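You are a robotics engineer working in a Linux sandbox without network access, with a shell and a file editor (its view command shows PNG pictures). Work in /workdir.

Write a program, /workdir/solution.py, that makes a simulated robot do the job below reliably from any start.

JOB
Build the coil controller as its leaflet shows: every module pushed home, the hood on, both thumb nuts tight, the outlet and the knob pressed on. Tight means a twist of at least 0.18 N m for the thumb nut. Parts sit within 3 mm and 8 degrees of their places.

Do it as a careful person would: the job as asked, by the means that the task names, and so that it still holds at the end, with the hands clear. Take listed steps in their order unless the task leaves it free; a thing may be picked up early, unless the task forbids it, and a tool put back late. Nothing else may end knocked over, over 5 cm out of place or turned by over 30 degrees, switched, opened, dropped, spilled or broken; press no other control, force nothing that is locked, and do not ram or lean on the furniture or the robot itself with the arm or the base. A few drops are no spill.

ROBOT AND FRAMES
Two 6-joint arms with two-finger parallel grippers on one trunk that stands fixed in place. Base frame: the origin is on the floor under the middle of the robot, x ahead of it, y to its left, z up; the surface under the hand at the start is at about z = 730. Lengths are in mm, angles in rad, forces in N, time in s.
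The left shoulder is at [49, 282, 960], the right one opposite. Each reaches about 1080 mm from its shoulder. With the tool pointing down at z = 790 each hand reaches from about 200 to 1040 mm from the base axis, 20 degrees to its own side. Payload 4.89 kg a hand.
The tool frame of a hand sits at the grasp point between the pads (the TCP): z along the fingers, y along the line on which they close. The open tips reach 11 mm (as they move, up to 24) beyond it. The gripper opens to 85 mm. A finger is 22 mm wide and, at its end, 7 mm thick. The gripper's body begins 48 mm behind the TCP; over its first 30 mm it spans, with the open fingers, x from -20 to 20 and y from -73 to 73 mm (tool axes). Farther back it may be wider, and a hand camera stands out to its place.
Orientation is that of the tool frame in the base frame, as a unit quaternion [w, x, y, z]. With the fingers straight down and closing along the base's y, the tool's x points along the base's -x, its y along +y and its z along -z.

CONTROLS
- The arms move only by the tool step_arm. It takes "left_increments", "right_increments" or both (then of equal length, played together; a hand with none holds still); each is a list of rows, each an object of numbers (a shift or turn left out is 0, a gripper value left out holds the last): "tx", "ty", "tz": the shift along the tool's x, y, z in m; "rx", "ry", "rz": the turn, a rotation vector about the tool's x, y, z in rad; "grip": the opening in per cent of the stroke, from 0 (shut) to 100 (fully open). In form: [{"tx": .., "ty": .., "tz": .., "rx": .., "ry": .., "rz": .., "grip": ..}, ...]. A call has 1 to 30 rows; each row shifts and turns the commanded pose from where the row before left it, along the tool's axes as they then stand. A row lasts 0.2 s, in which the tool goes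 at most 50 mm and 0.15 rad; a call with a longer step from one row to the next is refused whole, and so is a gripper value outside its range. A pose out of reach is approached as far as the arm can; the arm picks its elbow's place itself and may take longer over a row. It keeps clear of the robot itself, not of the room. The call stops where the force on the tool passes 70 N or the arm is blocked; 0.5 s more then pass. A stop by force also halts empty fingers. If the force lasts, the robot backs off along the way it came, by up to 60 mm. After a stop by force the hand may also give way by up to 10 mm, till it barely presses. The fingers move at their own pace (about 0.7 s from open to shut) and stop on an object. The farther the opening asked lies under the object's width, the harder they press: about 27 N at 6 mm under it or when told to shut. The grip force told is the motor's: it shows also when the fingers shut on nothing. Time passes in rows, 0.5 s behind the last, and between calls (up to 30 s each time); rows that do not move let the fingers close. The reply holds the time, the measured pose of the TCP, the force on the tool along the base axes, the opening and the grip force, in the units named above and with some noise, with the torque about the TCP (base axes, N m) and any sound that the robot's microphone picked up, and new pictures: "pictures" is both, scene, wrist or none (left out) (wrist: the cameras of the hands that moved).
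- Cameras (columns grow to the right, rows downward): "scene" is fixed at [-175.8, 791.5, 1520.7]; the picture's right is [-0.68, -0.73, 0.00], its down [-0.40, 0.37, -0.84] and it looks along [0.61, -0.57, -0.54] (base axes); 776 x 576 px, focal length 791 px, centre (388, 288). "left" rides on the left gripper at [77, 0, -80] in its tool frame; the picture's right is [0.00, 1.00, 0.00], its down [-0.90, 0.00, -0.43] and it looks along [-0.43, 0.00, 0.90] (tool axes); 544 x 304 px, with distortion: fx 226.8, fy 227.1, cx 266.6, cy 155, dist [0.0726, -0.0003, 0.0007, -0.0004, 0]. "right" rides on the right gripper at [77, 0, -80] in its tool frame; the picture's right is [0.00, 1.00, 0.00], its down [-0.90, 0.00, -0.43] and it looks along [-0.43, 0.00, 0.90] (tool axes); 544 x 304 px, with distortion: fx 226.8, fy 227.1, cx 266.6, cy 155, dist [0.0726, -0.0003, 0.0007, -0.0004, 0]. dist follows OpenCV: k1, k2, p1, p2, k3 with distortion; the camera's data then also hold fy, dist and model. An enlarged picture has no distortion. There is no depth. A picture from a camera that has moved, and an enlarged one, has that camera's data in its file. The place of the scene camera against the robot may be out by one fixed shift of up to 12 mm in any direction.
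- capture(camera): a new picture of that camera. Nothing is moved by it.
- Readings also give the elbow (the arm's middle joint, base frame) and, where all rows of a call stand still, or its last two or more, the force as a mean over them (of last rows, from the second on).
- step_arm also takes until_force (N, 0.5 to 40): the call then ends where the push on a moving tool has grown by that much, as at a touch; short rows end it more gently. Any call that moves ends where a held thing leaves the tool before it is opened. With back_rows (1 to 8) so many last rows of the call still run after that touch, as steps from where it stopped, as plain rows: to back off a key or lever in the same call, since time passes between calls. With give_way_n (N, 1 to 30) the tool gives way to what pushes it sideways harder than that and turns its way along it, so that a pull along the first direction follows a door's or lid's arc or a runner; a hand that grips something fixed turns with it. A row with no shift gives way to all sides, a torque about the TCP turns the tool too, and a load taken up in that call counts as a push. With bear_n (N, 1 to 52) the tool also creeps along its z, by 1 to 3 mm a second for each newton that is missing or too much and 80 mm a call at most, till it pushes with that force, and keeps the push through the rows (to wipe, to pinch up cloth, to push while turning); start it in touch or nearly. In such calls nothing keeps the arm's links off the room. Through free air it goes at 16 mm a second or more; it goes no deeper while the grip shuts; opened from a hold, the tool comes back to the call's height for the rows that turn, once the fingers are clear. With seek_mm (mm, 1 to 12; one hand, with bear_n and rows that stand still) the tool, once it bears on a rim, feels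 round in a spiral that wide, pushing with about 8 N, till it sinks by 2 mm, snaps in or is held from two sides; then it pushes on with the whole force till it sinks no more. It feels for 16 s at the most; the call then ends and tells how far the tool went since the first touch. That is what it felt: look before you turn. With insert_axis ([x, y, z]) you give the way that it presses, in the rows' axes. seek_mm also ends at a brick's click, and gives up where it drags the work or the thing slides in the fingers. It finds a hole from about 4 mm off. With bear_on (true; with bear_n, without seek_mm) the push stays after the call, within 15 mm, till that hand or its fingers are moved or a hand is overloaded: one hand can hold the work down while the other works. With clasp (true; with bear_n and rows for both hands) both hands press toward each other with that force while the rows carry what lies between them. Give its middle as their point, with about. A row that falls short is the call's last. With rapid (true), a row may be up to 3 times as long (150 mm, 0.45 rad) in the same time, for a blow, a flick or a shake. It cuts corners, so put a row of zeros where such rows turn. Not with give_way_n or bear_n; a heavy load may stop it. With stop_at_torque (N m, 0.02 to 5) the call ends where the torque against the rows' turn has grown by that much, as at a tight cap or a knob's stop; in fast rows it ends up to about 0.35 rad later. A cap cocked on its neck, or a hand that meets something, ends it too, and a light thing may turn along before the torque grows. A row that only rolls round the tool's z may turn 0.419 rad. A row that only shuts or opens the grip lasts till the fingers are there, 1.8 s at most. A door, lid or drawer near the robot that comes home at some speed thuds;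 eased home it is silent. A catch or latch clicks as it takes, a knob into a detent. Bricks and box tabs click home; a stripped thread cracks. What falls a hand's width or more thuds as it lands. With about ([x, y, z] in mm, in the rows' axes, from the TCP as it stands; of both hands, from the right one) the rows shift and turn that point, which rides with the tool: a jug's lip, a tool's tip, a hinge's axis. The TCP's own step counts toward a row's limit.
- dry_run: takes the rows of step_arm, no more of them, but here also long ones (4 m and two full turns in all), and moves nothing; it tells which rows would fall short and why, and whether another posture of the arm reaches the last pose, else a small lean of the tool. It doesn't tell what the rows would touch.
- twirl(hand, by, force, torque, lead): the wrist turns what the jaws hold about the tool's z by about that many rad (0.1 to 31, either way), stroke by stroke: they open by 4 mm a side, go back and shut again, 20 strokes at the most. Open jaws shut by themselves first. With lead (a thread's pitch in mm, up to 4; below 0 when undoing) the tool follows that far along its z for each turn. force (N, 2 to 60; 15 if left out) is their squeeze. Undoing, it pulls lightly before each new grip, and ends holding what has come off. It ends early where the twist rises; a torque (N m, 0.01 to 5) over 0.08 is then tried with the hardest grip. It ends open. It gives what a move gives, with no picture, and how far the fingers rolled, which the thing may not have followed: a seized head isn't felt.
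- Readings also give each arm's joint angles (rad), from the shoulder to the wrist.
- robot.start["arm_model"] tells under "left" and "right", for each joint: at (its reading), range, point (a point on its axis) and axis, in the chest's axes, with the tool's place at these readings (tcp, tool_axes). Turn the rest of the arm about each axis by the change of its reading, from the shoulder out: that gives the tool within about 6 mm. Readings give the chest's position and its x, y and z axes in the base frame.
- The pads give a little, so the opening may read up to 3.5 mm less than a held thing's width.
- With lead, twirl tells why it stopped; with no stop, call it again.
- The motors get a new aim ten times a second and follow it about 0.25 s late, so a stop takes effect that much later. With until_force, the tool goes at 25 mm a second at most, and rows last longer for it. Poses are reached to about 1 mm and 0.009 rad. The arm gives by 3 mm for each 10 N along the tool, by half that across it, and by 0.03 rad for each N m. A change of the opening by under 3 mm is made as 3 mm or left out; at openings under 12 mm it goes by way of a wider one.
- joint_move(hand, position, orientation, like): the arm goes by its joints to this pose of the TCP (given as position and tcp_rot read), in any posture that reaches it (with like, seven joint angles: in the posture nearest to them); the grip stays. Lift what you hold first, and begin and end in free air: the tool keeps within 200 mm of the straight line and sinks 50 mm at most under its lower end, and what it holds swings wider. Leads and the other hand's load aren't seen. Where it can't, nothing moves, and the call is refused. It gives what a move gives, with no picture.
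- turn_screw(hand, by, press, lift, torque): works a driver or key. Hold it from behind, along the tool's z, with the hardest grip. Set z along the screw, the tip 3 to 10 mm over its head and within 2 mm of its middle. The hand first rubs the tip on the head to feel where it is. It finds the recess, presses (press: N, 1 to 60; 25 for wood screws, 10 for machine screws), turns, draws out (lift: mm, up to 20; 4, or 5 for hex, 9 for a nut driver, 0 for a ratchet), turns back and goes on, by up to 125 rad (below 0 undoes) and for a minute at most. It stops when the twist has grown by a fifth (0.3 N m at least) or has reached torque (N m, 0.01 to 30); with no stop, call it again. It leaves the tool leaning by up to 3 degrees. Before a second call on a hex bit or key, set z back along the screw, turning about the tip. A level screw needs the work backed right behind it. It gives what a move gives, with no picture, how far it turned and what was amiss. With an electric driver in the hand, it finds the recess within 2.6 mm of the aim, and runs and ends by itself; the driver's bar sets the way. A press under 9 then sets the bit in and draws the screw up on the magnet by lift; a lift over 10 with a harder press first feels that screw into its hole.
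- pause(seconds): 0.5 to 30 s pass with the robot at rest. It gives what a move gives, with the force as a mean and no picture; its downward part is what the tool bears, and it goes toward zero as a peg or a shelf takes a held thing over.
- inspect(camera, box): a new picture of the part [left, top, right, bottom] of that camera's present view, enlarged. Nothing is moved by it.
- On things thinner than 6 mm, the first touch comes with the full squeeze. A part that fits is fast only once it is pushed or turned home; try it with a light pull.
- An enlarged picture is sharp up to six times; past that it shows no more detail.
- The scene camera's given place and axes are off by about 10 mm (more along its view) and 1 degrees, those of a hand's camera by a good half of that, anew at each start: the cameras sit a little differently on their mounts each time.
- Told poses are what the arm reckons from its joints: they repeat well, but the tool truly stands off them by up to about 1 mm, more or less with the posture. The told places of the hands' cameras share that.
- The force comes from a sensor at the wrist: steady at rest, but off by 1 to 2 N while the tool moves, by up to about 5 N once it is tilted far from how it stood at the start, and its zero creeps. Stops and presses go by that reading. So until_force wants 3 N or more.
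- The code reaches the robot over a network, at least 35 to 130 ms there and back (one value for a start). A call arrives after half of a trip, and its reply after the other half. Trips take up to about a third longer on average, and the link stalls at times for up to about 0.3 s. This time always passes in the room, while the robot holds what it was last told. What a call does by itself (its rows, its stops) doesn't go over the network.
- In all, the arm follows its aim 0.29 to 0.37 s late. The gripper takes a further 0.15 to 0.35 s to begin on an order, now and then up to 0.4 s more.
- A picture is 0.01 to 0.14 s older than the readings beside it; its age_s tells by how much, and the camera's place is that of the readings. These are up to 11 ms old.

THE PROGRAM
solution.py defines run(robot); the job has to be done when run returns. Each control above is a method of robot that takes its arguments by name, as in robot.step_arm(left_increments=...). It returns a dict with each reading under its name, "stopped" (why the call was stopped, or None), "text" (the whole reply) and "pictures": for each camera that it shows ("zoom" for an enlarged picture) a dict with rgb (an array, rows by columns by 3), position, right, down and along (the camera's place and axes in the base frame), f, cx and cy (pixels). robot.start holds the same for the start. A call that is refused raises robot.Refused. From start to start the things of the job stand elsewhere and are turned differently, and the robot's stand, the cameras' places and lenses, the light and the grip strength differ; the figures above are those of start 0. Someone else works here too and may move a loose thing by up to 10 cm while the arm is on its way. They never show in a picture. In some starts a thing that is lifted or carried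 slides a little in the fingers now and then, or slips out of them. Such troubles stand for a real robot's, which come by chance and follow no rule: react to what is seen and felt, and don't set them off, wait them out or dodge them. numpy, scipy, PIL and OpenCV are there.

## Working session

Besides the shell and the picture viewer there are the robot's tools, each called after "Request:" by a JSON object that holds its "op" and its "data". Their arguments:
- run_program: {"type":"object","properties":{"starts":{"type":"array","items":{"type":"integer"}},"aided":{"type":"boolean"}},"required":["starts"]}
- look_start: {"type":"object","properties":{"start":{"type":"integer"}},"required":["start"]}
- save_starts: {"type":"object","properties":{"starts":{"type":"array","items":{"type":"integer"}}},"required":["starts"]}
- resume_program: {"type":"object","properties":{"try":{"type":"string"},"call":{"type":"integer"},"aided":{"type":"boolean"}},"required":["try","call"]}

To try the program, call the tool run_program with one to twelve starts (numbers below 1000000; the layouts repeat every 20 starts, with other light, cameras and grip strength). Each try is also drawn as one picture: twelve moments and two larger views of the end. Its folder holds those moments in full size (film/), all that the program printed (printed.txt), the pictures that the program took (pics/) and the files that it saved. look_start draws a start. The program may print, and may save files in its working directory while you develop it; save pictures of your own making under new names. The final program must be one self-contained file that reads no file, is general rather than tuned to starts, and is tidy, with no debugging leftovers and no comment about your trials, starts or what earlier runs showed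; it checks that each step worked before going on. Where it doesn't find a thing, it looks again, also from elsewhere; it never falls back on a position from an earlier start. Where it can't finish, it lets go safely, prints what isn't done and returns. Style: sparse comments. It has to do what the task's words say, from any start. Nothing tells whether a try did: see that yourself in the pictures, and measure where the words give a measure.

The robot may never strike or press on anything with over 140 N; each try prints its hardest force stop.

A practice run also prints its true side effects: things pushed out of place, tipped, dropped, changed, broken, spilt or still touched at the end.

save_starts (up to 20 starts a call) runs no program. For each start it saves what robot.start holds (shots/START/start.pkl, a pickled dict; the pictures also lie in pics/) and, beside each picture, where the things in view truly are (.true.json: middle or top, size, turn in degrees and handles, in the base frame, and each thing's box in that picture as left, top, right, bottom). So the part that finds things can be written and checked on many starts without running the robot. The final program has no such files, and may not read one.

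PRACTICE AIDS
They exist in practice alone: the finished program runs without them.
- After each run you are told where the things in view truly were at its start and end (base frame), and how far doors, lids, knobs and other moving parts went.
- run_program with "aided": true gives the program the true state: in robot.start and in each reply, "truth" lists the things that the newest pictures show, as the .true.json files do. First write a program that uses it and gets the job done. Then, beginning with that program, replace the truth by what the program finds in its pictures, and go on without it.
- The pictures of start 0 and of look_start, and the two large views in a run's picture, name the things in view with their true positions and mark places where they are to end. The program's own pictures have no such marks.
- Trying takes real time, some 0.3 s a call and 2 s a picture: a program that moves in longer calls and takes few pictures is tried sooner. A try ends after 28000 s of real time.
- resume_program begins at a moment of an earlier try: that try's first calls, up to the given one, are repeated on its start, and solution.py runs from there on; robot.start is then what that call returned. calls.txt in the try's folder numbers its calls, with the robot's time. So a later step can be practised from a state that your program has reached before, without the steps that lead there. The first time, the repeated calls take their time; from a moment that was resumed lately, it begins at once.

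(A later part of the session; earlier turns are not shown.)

View /tmp/a.png

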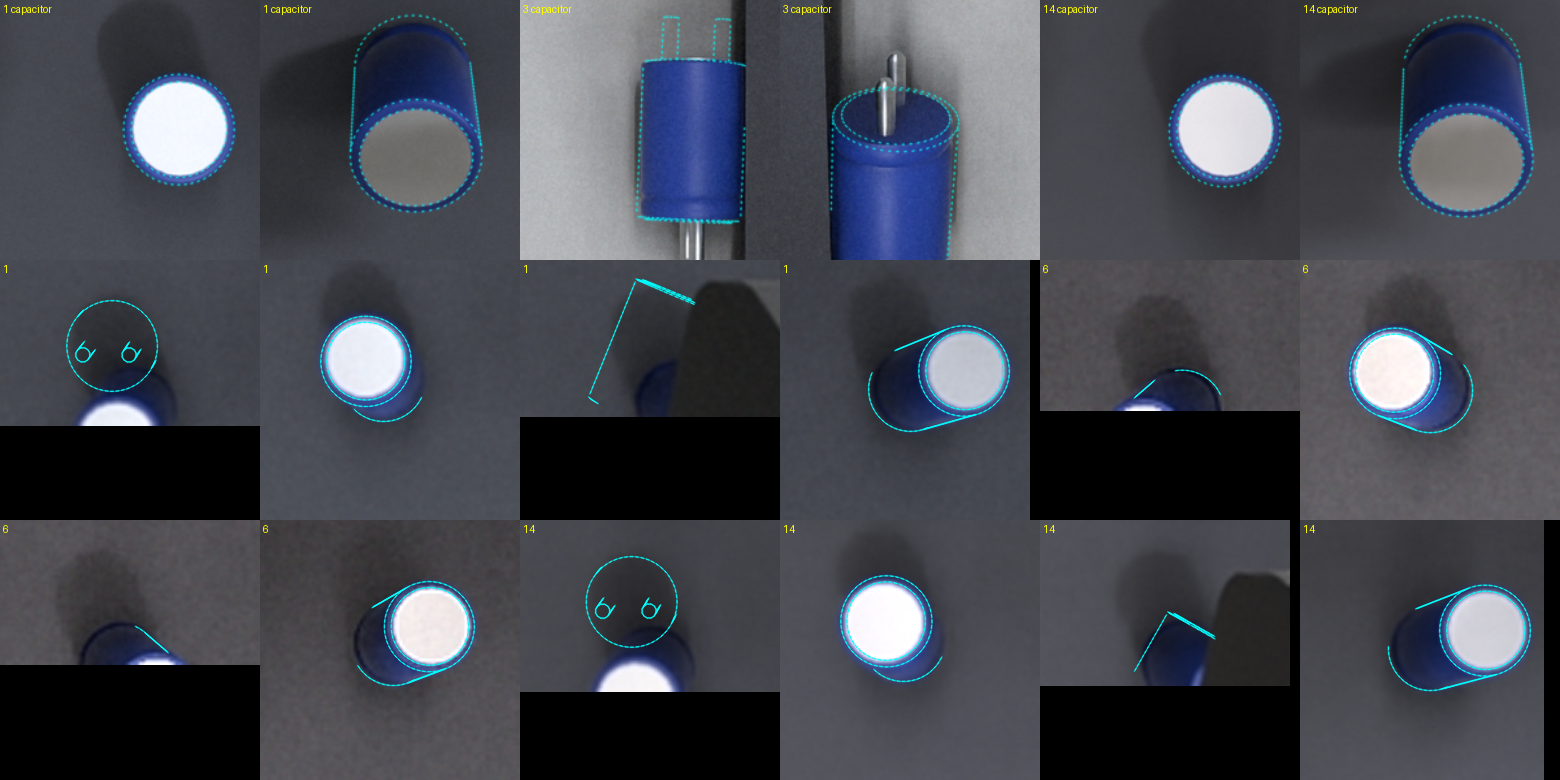

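```bash
cd /workdir && ls && wc -l src/*.py dev/*.py && cat src/a_geom.py src/b_vision.py
```

```text
__pycache__
build.py
dev
pics
runs
shots
solution.py
src
start0
truth.py
  207 src/a_geom.py
  279 src/b_vision.py
  122 src/c_things.py
  100 src/c_zfind.py
  207 src/d_hand.py
   33 src/e_cell.py
   64 dev/cal0.py
   53 dev/cal1.py
   69 dev/cal2.py
   25 dev/collect.py
   53 dev/geo.py
   18 dev/grip_geo.py
   47 dev/lib.py
   14 dev/mont.py
   27 dev/shim.py
   11 dev/showlog.py
   50 dev/x.py
   46 dev/y.py
 1425 total
import functools
import itertools

import cv2
import numpy as np
from scipy.optimize import least_squares
from scipy.spatial.transform import Rotation

X, Y, Z = np.eye(3)
TABLE = 730.0


# ---------------------------------------------------------------- poses

def vec(*v):
    return np.array(v, float)


def norm(v):
    return float(np.linalg.norm(v))


def unit(v):
    return v / np.linalg.norm(v, axis=-1, keepdims=True)


def rot(v):
    return cv2.Rodrigues(np.array(v, float))[0]


def rotvec(R):
    return Rotation.from_matrix(R).as_rotvec()


def pose(p=(0, 0, 0), R=np.eye(3)):
    T = np.eye(4)
    T[:3, :3], T[:3, 3] = R, p
    return T


def shift(x=0.0, y=0.0, z=0.0):
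    return pose((x, y, z))


def turn(v):
    return pose(R=rot(v))


def inv(T):
    return pose(-T[:3, :3].T @ T[:3, 3], T[:3, :3].T)


def apply(T, points):
    return np.asarray(points) @ T[:3, :3].T + T[:3, 3]


def twist(T):
    return np.r_[T[:3, 3], rotvec(T[:3, :3])]


def untwist(d):
    return pose(d[:3], rot(d[3:]))


def between(A, B, t):
    R = A[:3, :3] @ rot(t * rotvec(A[:3, :3].T @ B[:3, :3]))
    return pose(A[:3, 3] + t * (B[:3, 3] - A[:3, 3]), R)


def heading(v):
    return float(np.arctan2(v[1], v[0]))


def angle(a, b):
    return float(np.arccos(np.clip(unit(a) @ unit(b), -1, 1)))


def wrap(a):
    return (a + np.pi) % (2 * np.pi) - np.pi


def circle(step, full=2 * np.pi):
    return np.linspace(0, full, int(np.ceil(full / step)), endpoint=False)


def frame(z, y):
    """Axes with this z, and a y as near as can be to the given one."""
    z = unit(z)
    x = unit(np.cross(y, z))
    return np.c_[x, np.cross(z, x), z]


# ---------------------------------------------------------------- shapes

class Shape:
    """Boxes and upright cylinders, with points along the edges that a camera can see."""

    def __init__(self, step=2.0):
        self.step = step
        self.boxes, self.cylinders, self.sides = [], [], []
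        self.points, self.tangents, self.tags = np.zeros((0, 3)), np.zeros((0, 3)), np.zeros(0, int)

    def add(self, points, tangents, tag):
        self.points = np.r_[self.points, points]
        self.tangents = np.r_[self.tangents, np.broadcast_to(tangents, points.shape)]
        self.tags = np.r_[self.tags, np.full(len(points), tag)]
        return self

    def line(self, a, b, tag=0):
        a, b = vec(*a), vec(*b)
        n = max(1, int(norm(b - a) / self.step))
        trim = min(0.4, 1.2 / norm(b - a))
        t = np.linspace(trim, 1 - trim, n) if n > 1 else vec(0.5)
        return self.add(a + t[:, None] * (b - a), unit(b - a), tag)

    def rect(self, x, y, w, d, z, tag=0):
        c = [(x + i * w / 2, y + j * d / 2, z) for i, j in ((-1, -1), (1, -1), (1, 1), (-1, 1))]
        for k in range(4):
            self.line(c[k - 1], c[k], tag)
        return self

    def ring(self, x, y, r, z, tag=0):
        a = np.linspace(0, 2 * np.pi, max(12, int(2 * np.pi * r / self.step)), endpoint=False)
        c, s = np.cos(a), np.sin(a)
        return self.add(np.c_[x + r * c, y + r * s, z + 0 * a], np.c_[-s, c, 0 * a], tag)

    def box(self, x, y, w, d, z0, z1, tag=0, edges=True):
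        self.boxes.append((vec(x, y, (z0 + z1) / 2), vec(w, d, z1 - z0) / 2))
        if edges:
            self.rect(x, y, w, d, z0, tag).rect(x, y, w, d, z1, tag)
            for i, j in itertools.product((-w / 2, w / 2), (-d / 2, d / 2)):
                self.line((x + i, y + j, z0), (x + i, y + j, z1), tag)
        return self

    def cylinder(self, x, y, r, z0, z1, tag=0, edges=True, rims=(True, True)):
        self.cylinders.append((vec(x, y, (z0 + z1) / 2), r, (z1 - z0) / 2))
        if edges:
            self.sides.append((x, y, r, np.linspace(z0 + 1.2, z1 - 1.2, max(2, int((z1 - z0) / self.step))), tag))
            for z in itertools.compress((z0, z1), rims):
                self.ring(x, y, r, z, tag)
        return self

    def hides(self, points, eye, margin=-0.08):
        """Which of the points have a solid between them and the eye."""
        ray = eye - points
        ray = np.where(np.abs(ray) < 1e-9, 1e-9, ray)
        hidden = np.zeros(len(points), bool)
        for c, h in self.boxes:
            a, b = (c - h - margin - points) / ray, (c + h + margin - points) / ray
            near, far = np.minimum(a, b).max(1), np.maximum(a, b).min(1)
            hidden |= (near < far) & (far > 0) & (near < 1)
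        for c, r, h in self.cylinders:
            q = points - c
            aa = (ray[:, :2] ** 2).sum(1)
            mid = -(q[:, :2] * ray[:, :2]).sum(1) / aa
            square = mid ** 2 - ((q[:, :2] ** 2).sum(1) - (r + margin) ** 2) / aa
            root = np.sqrt(np.maximum(square, 0))
            a, b = (-h - margin - q[:, 2]) / ray[:, 2], (h + margin - q[:, 2]) / ray[:, 2]
            near, far = np.maximum(mid - root, np.minimum(a, b)), np.minimum(mid + root, np.maximum(a, b))
            hidden |= (square > 0) & (near < far) & (far > 0) & (near < 1)
        return hidden

    def edges(self, eye):
        points, tangents, tags = [self.points], [self.tangents], [self.tags]
        for x, y, r, zs, tag in self.sides:
            d = eye[:2] - (x, y)
            if norm(d) > 1.5 * r:
                for a in heading(d) + vec(-1, 1) * np.arccos(r / norm(d)):
                    points.append(np.c_[x + r * np.cos(a) + 0 * zs, y + r * np.sin(a) + 0 * zs, zs])
                    tangents.append(np.tile(Z, (len(zs), 1)))
                    tags.append(np.full(len(zs), tag))
        points, tangents, tags = (np.concatenate(v) for v in (points, tangents, tags))
        seen = ~self.hides(points, eye)
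        return points[seen], tangents[seen], tags[seen]

    def distance(self, points):
        d = np.full(len(points), 1e6)
        for c, h in self.boxes:
            q = np.abs(points - c) - h
            d = np.minimum(d, np.linalg.norm(np.maximum(q, 0), axis=1) + np.minimum(q.max(1), 0))
        for c, r, h in self.cylinders:
            q = np.c_[np.linalg.norm((points - c)[:, :2], axis=1) - r, np.abs(points[:, 2] - c[2]) - h]
            d = np.minimum(d, np.linalg.norm(np.maximum(q, 0), axis=1) + np.minimum(q.max(1), 0))
        return d

    def skin(self, step):
        """Points all over the surface."""
        def spread(h):
            return np.linspace(-h, h, int(np.ceil(2 * h / step)) + 1)
        out = []
        for c, h in self.boxes:
            g = np.stack(np.meshgrid(*map(spread, h)), -1).reshape(-1, 3)
            out.append(c + g[np.isclose(np.abs(g), h).any(1)])
        for c, r, h in self.cylinders:
            for radius in np.linspace(r, 0, int(np.ceil(r / step)) + 1):
                a = np.linspace(0, 2 * np.pi, max(8, int(2 * np.pi * radius / step)), endpoint=False)
                for z in spread(h) if radius == r else (-h, h):
                    out.append(c + np.c_[radius * np.cos(a), radius * np.sin(a), z + 0 * a])
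        return np.concatenate(out)

    def surface(self):
        return self.skin(4.0)

    def corners(self):
        return self.skin(40.0)
# ---------------------------------------------------------------- pictures

MOUNT = pose((77, 0, -80.5), frame(vec(-0.4305, 0, 0.9026), vec(-0.9026, 0, -0.4305)))
BINS = 8
HUES = {'red': (357, 13, 0.45), 'orange': (22, 11, 0.45), 'yellow': (45, 12, 0.4), 'green': (135, 30, 0.3),
        'blue': (226, 22, 0.45), 'slate': (224, 25, 0.2)}


def tip(gap):
    """How far the finger tips reach beyond the TCP."""
    return float(np.interp(gap, (0, 15, 28, 40, 55, 70, 85), (24.2, 24.2, 23.5, 22.3, 19.7, 16.1, 10.6)))


@functools.lru_cache(None)
def gripper(gap, shut=None):
    """The hand as solids; with shut, also the room that the fingers sweep to get there."""
    shut = gap if shut is None else shut
    g, t, s = gap / 2, tip(gap), Shape()
    for side in (-1, 1):
        for half, y0, y1, z0, z1 in ((11, shut / 2, g + 7, t - 38, tip(shut)), (11, g + 7, g + 13.5, t - 40, t - 6),
                                     (14, g - 2, g + 32, t - 56, t - 39), (20, 0, 55 + g / 2.4, -70, t - 56)):
            s.box(0, side * (y0 + y1) / 2, 2 * half, y1 - y0, z0, z1, edges=False)
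    s.box(0, 0, 40, 148, -100, -62, edges=False).box(-44, 0, 28, 36, -130, -76, edges=False)
    return s.cylinder(0, 0, 42, -260, -86, edges=False).box(80, 0, 44, 44, -125, -76, edges=False)


def fingers(gap):
    """The part of the hand that its own camera sees."""
    g, t, s = gap / 2, tip(gap), Shape()
    for side in (-1, 1):
        for half, y0, y1, z0, z1 in ((11, g, g + 7, t - 38, t), (11, g + 7, g + 14, t - 40, t - 5),
                                     (15, g - 1, g + 33, t - 70, t - 38)):
            s.box(0, side * (y0 + y1) / 2, 2 * half, y1 - y0, z0, z1, edges=False)
    return s


class View:
    """An undistorted picture from a hand's camera."""

    def __init__(self, rgb, focal, centre, tool, hand, gap):
        self.rgb, self.focal, self.centre, self.tool, self.hand = rgb, focal, centre, tool, hand
        self.size = vec(rgb.shape[1], rgb.shape[0])
        self.fingers, self.blockers = fingers(gap), []
        self.smooth = cv2.GaussianBlur(rgb.astype(np.float32), (0, 0), 0.9)
        gx, gy = (cv2.Sobel(self.smooth, -1, *d, scale=1 / 8) for d in ((1, 0), (0, 1)))
        self.tensor = np.dstack([(gx * gx).sum(2), (gx * gy).sum(2), (gy * gy).sum(2)])
        self.grain = max(0.5, float(np.sqrt(np.percentile(self.tensor[..., 0] + self.tensor[..., 2], 35))))
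        self.maps, self.free = {}, True

    @property
    def placed(self):
        return shift(*self.hand.bias) @ self.tool

    @property
    def camera(self):
        return self.placed @ self.hand.mount

    @property
    def eye(self):
        return self.camera[:3, 3]

    def project(self, points, camera=None):
        q = apply(inv(self.camera if camera is None else camera), points)
        return q[..., :2] / np.maximum(q[..., 2:], 1e-3) * self.focal + self.centre

    def at_height(self, uv, z):
        q = (np.asarray(uv, float) - self.centre) / self.focal
        ray = np.concatenate([q, np.ones_like(q[..., :1])], -1) @ self.camera[:3, :3].T
        return self.eye + ray * (z - self.eye[2]) / np.minimum(ray[..., 2:], -1e-3)

    def scale(self, point):
        """Pixels to a millimetre at this point."""
        return self.focal / max(apply(inv(self.camera), point)[2], 1.0)

    def shows(self, points, others=(), border=4):
        uv = self.project(points)
        seen = (uv > border).all(1) & (uv < self.size - 1 - border).all(1)
        for shape, T in ((self.fingers, self.placed), *self.blockers, *others):
            if seen.any():
                back = inv(T)
                seen[seen] = ~shape.hides(apply(back, points[seen]), apply(back, self.eye), 0.0)
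        return seen

    def outline(self, shape, T, others=()):
        """The edge points of a shape in view: where on the shape, where in the picture, normals and tags."""
        points, tangents, tags = shape.edges(apply(inv(T), self.eye))
        world = apply(T, points)
        uv = self.project(world)
        along = self.project(apply(T, points + 0.1 * tangents)) - uv
        seen = self.shows(world, others) & (np.linalg.norm(along, axis=1) > 0.025 * self.scale(T[:3, 3]))
        along = unit(along[seen])
        return points[seen], uv[seen], np.c_[-along[:, 1], along[:, 0]], tags[seen]

    def sure(self, strength):
        """From 0 to 1: how surely a gradient is an edge and not grain."""
        return strength ** 2 / (strength ** 2 + (1.2 + 1.6 * self.grain) ** 2)

    def edge_near(self, uv, normals, reach):
        """Distance along each normal to the best edge within reach, and how sure that edge is."""
        steps = np.arange(-np.ceil(reach) - 1, np.ceil(reach) + 2)
        nx, ny = normals[:, :1], normals[:, 1:]
        J = 0
        for k in (-2, 0, 2):
            x, y = uv[:, :1] + steps * nx + k * ny, uv[:, 1:] + steps * ny - k * nx
            J = J + cv2.remap(self.tensor, x.astype(np.float32), y.astype(np.float32), cv2.INTER_LINEAR) / 3
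        across = np.maximum(J[..., 0] * nx ** 2 + 2 * J[..., 1] * nx * ny + J[..., 2] * ny ** 2, 0)
        g = np.sqrt(across)
        clean = np.maximum(g - np.sqrt(np.maximum(J[..., 0] + J[..., 2] - across, 0)), 0)[:, 1:-1]
        clean *= (g[:, 1:-1] >= g[:, 2:]) & (g[:, 1:-1] > g[:, :-2])
        worth = self.sure(clean) * (1 + 0.25 * np.log1p(clean)) * np.exp(-0.5 * (steps[1:-1] / (0.8 * reach)) ** 2)
        i, k = np.arange(len(uv)), np.argmax(worth, 1)
        a, b, c = g[i, k], g[i, k + 1], g[i, k + 2]
        return steps[k + 1] + np.clip(0.5 * (a - c) / np.minimum(a - 2 * b + c, -1e-6), -1, 1), self.sure(clean[i, k])

    def edge_maps(self, slack):
        """For each edge direction: how near every pixel is to such an edge."""
        if slack not in self.maps:
            J, maps = self.tensor, []
            x, y = np.meshgrid(*(np.arange(n, dtype=np.float32) for n in self.size.astype(int)))
            for a in np.arange(BINS) * np.pi / BINS:
                c, s = np.float32(np.cos(a)), np.float32(np.sin(a))
                across = np.maximum(J[..., 0] * c * c + 2 * J[..., 1] * c * s + J[..., 2] * s * s, 0)
                g = np.sqrt(across)
                clean = np.maximum(g - np.sqrt(np.maximum(J[..., 0] + J[..., 2] - across, 0)), 0)
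                clean *= self.free
                for k in (-1, 1):
                    clean *= g >= cv2.remap(g, x + k * c, y + k * s, cv2.INTER_LINEAR)
                wide = cv2.dilate(self.sure(clean).astype(np.float32),
                                  cv2.getStructuringElement(cv2.MORPH_ELLIPSE, (2 * slack + 1,) * 2))
                wide = cv2.GaussianBlur(wide, (0, 0), 0.3 + 0.5 * slack)
                maps.append((wide - 0.5 * cv2.blur(wide, (12 * slack + 1,) * 2))[::slack, ::slack].copy())
            self.maps[slack] = np.array(maps)
        return self.maps[slack]

    def votes(self, uv, normals, reach, slack):
        """The edge support of these points for every shift of them within reach, in steps of slack pixels."""
        rx, ry = (int(np.ceil(min(reach, n / 2) / slack)) for n in self.size)
        if (slack, rx, ry) not in self.maps:
            self.maps[slack, rx, ry] = [np.pad(m, ((ry, ry + 1), (rx, rx + 1))) for m in self.edge_maps(slack)]
        maps = self.maps[slack, rx, ry]
        bins = np.round(np.arctan2(normals[:, 1], normals[:, 0]) / np.pi * BINS).astype(int) % BINS
        total = np.zeros((2 * ry + 1, 2 * rx + 1), np.float32)
        for (x, y), k in zip(np.round(uv / slack).astype(int).tolist(), bins.tolist()):
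            total += maps[k][y:y + 2 * ry + 1, x:x + 2 * rx + 1]
        return total / max(len(uv), 1)

    def agreement(self, points, tangents, slack):
        """The edge support of rows of points."""
        uv = self.project(points)
        along = self.project(points + tangents) - uv
        bins = np.round(np.arctan2(along[..., 0], -along[..., 1]) / np.pi * BINS).astype(int) % BINS
        x, y = np.moveaxis(np.clip(uv, 0, self.size - 1).astype(int) // slack, -1, 0)
        return (self.edge_maps(slack)[bins, y, x] * ((uv > 0) & (uv < self.size)).all(-1)).mean(-1)

    def cover(self, others):
        """Leaves the fingers and these things out of all searches."""
        grid = np.stack(np.meshgrid(np.arange(0, self.size[0], 4), np.arange(0, self.size[1], 4)), -1) + 1.5
        free = self.shows(self.at_height(grid.reshape(-1, 2), TABLE + 1), others, -9).reshape(grid.shape[:2])
        self.free = cv2.resize(cv2.erode(free.astype(np.uint8), None), self.rgb.shape[1::-1], interpolation=0) > 0
        self.maps = {}
        return self

    def hsv(self):
        return cv2.cvtColor(self.smooth * self.hand.balance / 255, cv2.COLOR_RGB2HSV)

    def coloured(self, hue):
        h, s, v = self.hsv.transpose(2, 0, 1)
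        if hue is None:
            return (s < 0.3) | (s * v < 0.06)
        middle, width, least = HUES[hue]
        return (np.abs((h - middle + 180) % 360 - 180) < width) & (s > least) & (s * v > 0.1 * least)

    def pick(self, picture, points):
        x, y = np.round(self.project(points)).astype(int).T
        return picture[np.clip(y, 0, picture.shape[0] - 1), np.clip(x, 0, picture.shape[1] - 1)]

    def blobs(self, hue, area, z):
        """Places at that height with at least so many square millimetres of this hue, the largest first."""
        _, _, stats, middles = cv2.connectedComponentsWithStats((self.coloured(hue) & self.free).astype(np.uint8))
        places = [self.at_height(middles[k], z) for k in 1 + np.argsort(-stats[1:, 4])[:12]]
        return [p for p, n in zip(places, -np.sort(-stats[1:, 4])) if n > area * self.scale(p) ** 2]


# ---------------------------------------------------------------- fitting shapes to pictures

def snaps(shape, T, view, reach, slack=2, others=(), count=1):
    """Slides the shape level to where its edges fit best: so many poses, each with its score."""
    points, uv, normals, _ = view.outline(shape, T, others)
    if len(points) < 8:
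        return [(0.0, T)]
    middle, some = apply(T, points.mean(0)), slice(None, None, 1 + len(points) // 160)
    total = view.votes(uv[some], normals[some], 8 * np.ceil(reach * view.scale(T[:3, 3]) / 8), slack)
    found, apart = [], int(15 * view.scale(middle) / slack) + 1
    for _ in range(count):
        y, x = np.unravel_index(np.argmax(total), total.shape)
        move = slack * (vec(x, y) - (vec(*total.shape[::-1]) - 1) / 2)
        found.append((float(total[y, x]), shift(*(view.at_height(view.project(middle) + move, middle[2]) - middle)) @ T))
        total[max(0, y - apart):y + apart, max(0, x - apart):x + apart] = -1
    return found


def snap(shape, T, view, reach, slack=2, others=()):
    return snaps(shape, T, view, reach, slack, others)[0][1]


def best(scored, count=1):
    return sorted(scored, key=lambda item: -item[0])[:count]


def edge_rows(shape, T, view, reach, others=(), carrier=None):
    """For each edge point: its miss in pixels, how that changes with a twist of T, and a weight."""
    points, uv, normals, _ = view.outline(shape, T, others)
    if not len(points):
        return np.zeros(0), np.zeros((0, 6)), np.zeros(0), np.zeros(0)
    reach = max(2.0, reach * view.scale(T[:3, 3]))
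    miss, weight = view.edge_near(uv, normals, reach)
    local = inv(view.camera) @ T
    q = apply(local, points)
    g = np.c_[normals, -(normals * q[:, :2]).sum(1) / q[:, 2]] * view.focal / q[:, 2:]
    g = g @ local[:3, :3]
    return miss, np.c_[g, np.cross(points, g)], weight, np.full(len(miss), max(0.8, reach / 3))


def robust_step(miss, J, weight, width, stiffness, pull):
    step = np.zeros(J.shape[1])
    for k in (2, 1, 1, 1, 1):
        w = weight / (1 + ((miss - J @ step) / (k * width)) ** 2) ** 2 / (4 * width ** 2)
        step = np.linalg.solve(J.T @ (J * w[:, None]) + stiffness, J.T @ (w * miss) + stiffness @ pull)
    return step


def fit(shape, T, views, reaches=(2.5, 1.5, 1.0, 0.6, 0.4), loose=(5, 5, 5, 0.2, 0.2, 0.2), prior=None, others=()):
    """Draws the shape's edges onto those in the pictures; loose is how far it may leave the prior, in its own axes."""
    prior = T if prior is None else prior
    stiffness = np.diag(1 / np.array(loose, float) ** 2)
    for reach in reaches:
        rows = [np.concatenate(c) for c in zip(*(edge_rows(shape, T, v, reach, others) for v in views))]
        T = T @ untwist(robust_step(*rows, stiffness, twist(inv(T) @ prior)))
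    return T


def support(shape, T, views, others=(), tag=None, slack=0.45):
    """The share of the shape's edge points in view that lie on an edge."""
    total, count = 0.0, 0
    for view in views:
        _, uv, normals, tags = view.outline(shape, T, others)
        if tag is not None:
            uv, normals = uv[tags == tag], normals[tags == tag]
        if len(uv):
            width = max(1.0, slack * view.scale(T[:3, 3]))
            miss, weight = view.edge_near(uv, normals, max(2.0, 1.5 * width))
            total, count = total + (weight * np.exp(-0.5 * (miss / width) ** 2)).sum(), count + len(uv)
    return total / (count + 4)


def solve_mount(shape, T, views):
    """Sets the camera's mount to the one that best explains views from several sides, and gives the shape's pose."""
    def misses(x):
        mount, P = MOUNT @ untwist(x[:6]), T @ untwist(x[6:])
        rows = [root @ twist(inv(tool @ mount @ local) @ P) for tool, local, root in seen]
        return np.concatenate(rows + [x / (6, 6, 8, 0.012, 0.012, 0.012, 30, 30, 8, 0.003, 0.003, 0.1)])

    for reach, slack in ((32, 3), (8, 2)):
        seen = []
        for view in views:
            tries = best([x for a in np.linspace(-1, 1, 7) * reach / 400 for dz in (-reach / 4, 0, reach / 4)
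                          for x in snaps(shape, T @ pose(dz * Z, rot(a * Z)), view, reach, slack)], 2)
            tries = [fit(shape, P, [view], (2.5, 2, 1.5, 1, 1, 0.6, 0.5), (10, 10, 10, 0.03, 0.03, 0.03)) for _, P in tries]
            score, P = best((support(shape, P, [view]), P) for P in tries)[0]
            if score > 0.62:
                miss, J, weight, width = edge_rows(shape, P, view, 0.5)
                w = weight / (1 + (miss / width) ** 2) ** 2
                spread = np.linalg.inv(J.T @ (J * w[:, None]) + 1e-3 * np.eye(6))
                spread += np.diag(vec(0.2, 0.2, 0.2, 0.001, 0.001, 0.001) ** 2)
                seen.append((view.placed, inv(view.camera) @ P, np.linalg.cholesky(np.linalg.inv(spread)).T))
        x = least_squares(misses, np.zeros(12), loss='soft_l1', x_scale='jac').x
        views[0].hand.mount, T = MOUNT @ untwist(x[:6]), T @ untwist(x[6:])
    return T
```

```bash
cd /workdir && cat src/c_things.py src/c_zfind.py
```

```text
# ---------------------------------------------------------------- the things of the job

SOCKET_TOP = 22.0
HOOD_SEAT = 8.0
HOOD_TOP = 60.0
STUDS = ((-77, 6), (77, 6))
OUTLET_HOLE, KNOB_SHAFT = (-50, -38), (46, -40)


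class Kind:
    """A loose part: its body stands on z = 0 and what goes into the socket lies below."""

    def __init__(self, name, shape, size, below, seat=None, hue=None, is_round=False):
        self.name, self.shape, self.size, self.below = name, shape, vec(*size), below
        self.seat, self.hue, self.is_round = seat, hue, is_round
        self.height = self.size[2]
        self.middle = vec(0, 0, self.height / 2)

    def centre(self, T):
        return apply(T, self.middle)

    def about_middle(self, v):
        return shift(*self.middle) @ turn(v) @ shift(*-self.middle)

    @functools.lru_cache(None)
    def rests(self, fine):
        """The poses in which it can stand or lie, with its middle over the origin."""
        step = (4.0 if self.size[0] < 100 else 8.0) / fine / (norm(self.size) / 2)
        ends = circle(9 if self.is_round else step, np.pi)
        if self.size[0] > 100:
            faces = [(np.zeros(3), circle(step))]
        else:
            faces = [(np.zeros(3), ends), (np.pi * X, ends), (np.pi / 2 * X, circle(step))]
            faces += [] if self.is_round or self.size[0] > 3 * self.size[1] else [(np.pi / 2 * Y, circle(step))]
        poses = []
        for v, yaws in faces:
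            T = turn(v) @ shift(*-self.middle)
            low = apply(T, self.shape.corners)[:, 2].min() if v.any() else T[2, 3]
            poses += [pose(-low * Z, rot(a * Z)) @ T for a in yaws]
        return poses


def pins(shape, pitch, r):
    for x in (-pitch / 2, pitch / 2):
        shape.cylinder(x, 0, r, -9, 0, tag=1, rims=(True, False))
    return shape


def heat_sink():
    s = Shape(2.5).box(0, 0, 33.9, 26, 0, 5)
    for x in np.linspace(-16.27, 16.27, 9):
        s.box(x, 0, 1.35, 26, 5, 32, edges=False)
        for side in (-1, 1):
            s.line((x + side * 0.67, -13, 32), (x + side * 0.67, 13, 32))
            for y in (-13, 13):
                s.line((x + side * 0.67, y, 5), (x + side * 0.67, y, 32))
    return pins(s, 19, 2.0)


def control_card():
    s = Shape(1.5).box(0, 0, 46, 2, 0, 33).box(0, 0, 32, 2, -9, 0, tag=1).box(0, 0, 26, 12, 14, 31)
    for x in (-14, 0, 14):
        s.box(x, 0, 8, 5, 4, 10)
    return s


def chassis():
    s = Shape(2.5).box(0, 0, 186, 136, 0, 8, edges=False).rect(0, 0, 140, 104, 10.4)
    top = SOCKET_TOP - 0.4
    for x, y, w, d in ((56, -30, 14.7, 14.7), (29, -30, 19.8, 13.8), (-12, -30, 43.7, 9.4), (-54, -30, 20.6, 17.6),
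                       (47, 33, 25.8, 21.8), (8, 33, 31.8, 21.8), (-42, 33, 43.8, 21.8)):
        s.box(x, y, w, d, 8, top, edges=False).rect(x, y, w, d, top)
    s.ring(56, -30, 4, top).rect(29, -30, 11.8, 4.3, top).rect(-12, -30, 33.1, 3, top)
    for x, y, pitch, r in ((-54, -30, 10, 1.9), (47, 33, 13, 2.3), (8, 33, 19, 2.5), (-42, 33, 28, 2.5)):
        s.ring(x - pitch / 2, y, r, top).ring(x + pitch / 2, y, r, top)
    for x, y in STUDS:
        s.cylinder(x, y, 4.8, 8, 66, edges=False).cylinder(x, y, 3, 66, 81, edges=False)
    for x, y in itertools.product((-81, 81), (-56, 56)):
        s.box(x, y, 12, 12, 8, 36, edges=False)
    return s


def hood():
    s = Shape(3).box(0, 0, 180, 130, 0, HOOD_TOP).box(0, 4, 51, 35, HOOD_TOP, 79.3)
    for x, y in STUDS:
        s.ring(x, y, 4.1, HOOD_TOP, tag=1)
    return s.ring(*OUTLET_HOLE, 9.15, HOOD_TOP, tag=1).cylinder(*KNOB_SHAFT, 2.8, HOOD_TOP, 73, tag=1)


def leaflet():
    s = Shape(12).box(0, 145, 420, 304, -12, 0, edges=False).rect(0, 148, 420, 297, 0).rect(151, 62, 91, 64, 0)
    for x in np.linspace(-200, 200, 5):
        s.line((x, 8, 0), (x, 258, 0))
    for y in (8, 133, 258):
        s.line((-200, y, 0), (200, y, 0))
    return s


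CHASSIS = chassis()
BLOCK = Shape(5).box(0, 0, 190, 180, 0, 16)
MAT = Shape(6).box(0, 0, 210, 240, 0, 9)
LEAFLET = leaflet()
LEAFLET_LEAN = pose((0, 0, 7), rot(1.04 * X))

MODULES = (
    Kind('relay', pins(Shape(1.5).box(0, 0, 25.7, 23.7, 0, 29.9), 13, 2.0), (26, 24, 30), 9, (47, 33), 'orange'),
    Kind('heat sink', heat_sink(), (34, 26, 32), 9, (8, 33)),
    Kind('power module', pins(Shape().box(0, 0, 47.7, 27.7, 0, 30.9), 28, 2.1), (48, 28, 31), 9, (-42, 33)),
    Kind('fuse', Shape(1.2).cylinder(0, 0, 7.5, 0, 21.9).cylinder(0, 0, 3.5, -9, 0, tag=1, rims=(True, False)),
         (15, 15, 22), 9, (56, -30), 'red', True),
    Kind('probe module', Shape(1.5).box(0, 0, 19.7, 14.7, 0, 25.9).box(0, 0, 11, 3.6, -9, 0, tag=1),
         (20, 15, 26), 9, (29, -30), 'yellow'),
    Kind('control card', control_card(), (46, 12, 33), 9, (-12, -30), 'green'),
    Kind('capacitor', pins(Shape(1.2).cylinder(0, 0, 10, 0, 29.6).ring(0, 0, 8.6, 30), 10, 1.5),
         (20, 20, 30), 9, (-54, -30), 'blue', True))
HOOD = Kind('hood', hood(), (180, 130, 80), 0, (0, 0), 'slate')
NUT = Kind('thumb nut', Shape(1.2).cylinder(0, 0, 12.75, 6, 18).ring(0, 0, 3.4, 18).cylinder(0, 0, 8, 0, 6),
           (26, 26, 18), 0, None, 'yellow', True)
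OUTLET = Kind('outlet', Shape(1.2).cylinder(0, 0, 12.4, 0, 12.6).ring(0, 0, 9, 13).ring(0, 0, 1.9, 13)
              .cylinder(0, 0, 8.7, -9, 0, rims=(True, False)), (25, 25, 13), 9, OUTLET_HOLE, None, True)
KNOB = Kind('knob', Shape(1.2).cylinder(0, 0, 15, 0, 18.3, rims=(True, False)).cylinder(0, 0, 13, 18.3, 20, rims=(False, True)),
            (30, 30, 20), 0, KNOB_SHAFT, None, True)
# ---------------------------------------------------------------- finding things in pictures

def scan(shape, poses, view, slack, count):
    """The best fits anywhere in a view from straight above, at most one for each place."""
    start = shift(*view.at_height(view.size / 2, TABLE))
    found = []
    for score, T in best([x for P in poses for x in snaps(shape, start @ P, view, 2000, slack, count=count)], 400):
        if len(found) < count and all(norm((T - P)[:2, 3]) > 25 for _, P in found):
            found.append((score, T))
    return found


def find_flat(shape, views, full):
    """A big thing that stands level on the table."""
    found = []
    for view in views:
        for _, T in scan(shape, [turn(a * Z) for a in circle(0.06, full)], view, 1, 3):
            T = best([x for a in (-0.03, 0, 0.03) for x in snaps(shape, T @ turn(a * Z), view, 16, 1)])[0][1]
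            T = fit(shape, T, views, (5, 3, 2), (9, 9, 0.1, 1e-3, 1e-3, 0.1))
            found.append((support(shape, T, views), T))
    return best(found)[0]


def find_leaflet(views, behind):
    shifts = np.stack(np.meshgrid(np.arange(60, 400, 10), np.arange(-320, 320, 10), [0]), -1).reshape(-1, 3)
    found = []
    for a in np.arange(-0.5, 0.51, 0.05):
        T = pose(behind, rot((a - np.pi / 2) * Z)) @ LEAFLET_LEAN
        points, tangents = apply(T, LEAFLET.points[::3]) + shifts[:, None], LEAFLET.tangents[::3] @ T[:3, :3].T
        scores = sum(view.agreement(points, tangents, 2) for view in views)
        found += [(scores[k], shift(*shifts[k]) @ T) for k in np.argsort(-scores)[:6]]
    found = [fit(LEAFLET, T, views, (7, 5, 3, 2), (9, 4, 4, 0.01, 0.03, 0.03)) for _, T in best(found, 16)]
    return best((support(LEAFLET, T, views), T) for T in found)[0]


def likeness(kind, T, views, others=()):
    """The share of the part's body that shows its colour, in the view that shows most."""
    points = kind.shape.surface
    points = points[points[:, 2] > 0][::1 + len(points) // 200]
    shares = [0.0]
    for view in views:
        seen = apply(T, points[~kind.shape.hides(points, apply(inv(T), view.eye))])
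        seen = seen[view.shows(seen, others)]
        if len(seen):
            shares.append(view.pick(view.coloured(kind.hue), seen + 0.2 * (kind.centre(T) - seen)).mean())
    return max(shares)


def gain(shape, T, views, others=()):
    """Grows with every edge that the pose explains, and falls with every one that it gets wrong."""
    count = sum(len(view.outline(shape, T, others)[0]) for view in views)
    return (support(shape, T, views, others) - 0.3) * np.sqrt(count)


def distinct(scored, count):
    """The best scored poses, no two turned alike."""
    kept = []
    for score, T in best(scored, 60):
        if len(kept) < count and all(abs(T[:3, 0] @ P[:3, 0]) < 0.96 or T[:3, 2] @ P[:3, 2] < 0.96 for _, P in kept):
            kept.append((score, T))
    return kept


def guesses(kind, place, view, others, reach, count):
    """Poses near this place on the ground that fit one view, with their scores."""
    slack = int(np.clip(round(view.scale(place) * (1.1 if kind is not HOOD else 2)), 1, 5))
    found = [snaps(kind.shape, shift(*place) @ P, view, reach, slack, others)[0] for P in kind.rests(1.5)]
    return distinct(found, count)


def likely(kind, T):
    """From 0 to 1: parts seldom lean or stand on their heads, and never sink into the table."""
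    up = np.abs(T[2, :3])
    lean = np.arccos(min(1.0, max(up[2], norm(up[:2]) if kind.is_round else up.max())))
    sunk = max(0.0, TABLE - 3 - apply(T, kind.shape.corners)[:, 2].min())
    return np.exp(-lean / 2.5 - sunk / 10) * (0.85 if T[2, 2] < -0.7 else 1.0)


def measure(kind, starts, views, others):
    """The pose that fits all views best, from guesses that fit the first."""
    def scored(T, reaches):
        T = fit(kind.shape, T, views, reaches + (1, 0.7, 0.5), (6, 6, 6, 0.3, 0.3, 0.3), others=others)
        return gain(kind.shape, T, views, others) * likely(kind, T), T

    def deepened(T):
        shifts = np.arange(-22, 30, 1.0)[:, None] * unit(views[0].eye - kind.centre(T))
        scores = -1e-3 * np.linalg.norm(shifts, axis=1)
        for view in views[1:]:
            points, tangents, _ = kind.shape.edges(apply(inv(T), view.eye))
            scores += view.agreement(apply(T, points) + shifts[:, None], tangents @ T[:3, :3].T, 2)
        return shift(*shifts[np.argmax(scores)]) @ T

    found = [scored(deepened(T), reaches) for _, T in starts for reaches in ((1,), (3, 2, 1.5))]
    lean = 0.06 if kind is HOOD else 0.22
    for phase in (0, 0.5):
        for _, T in distinct(found, 3 if phase == 0 else 1):
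            for a in circle(1.1) + phase:
                P = T @ kind.about_middle(T[:3, :3].T @ rot(a * Z) @ X * lean)
                found.append(scored(deepened(snap(kind.shape, P, views[0], 5, 2, others)), (2, 1.5)))
    return best(found)[0][1]
```

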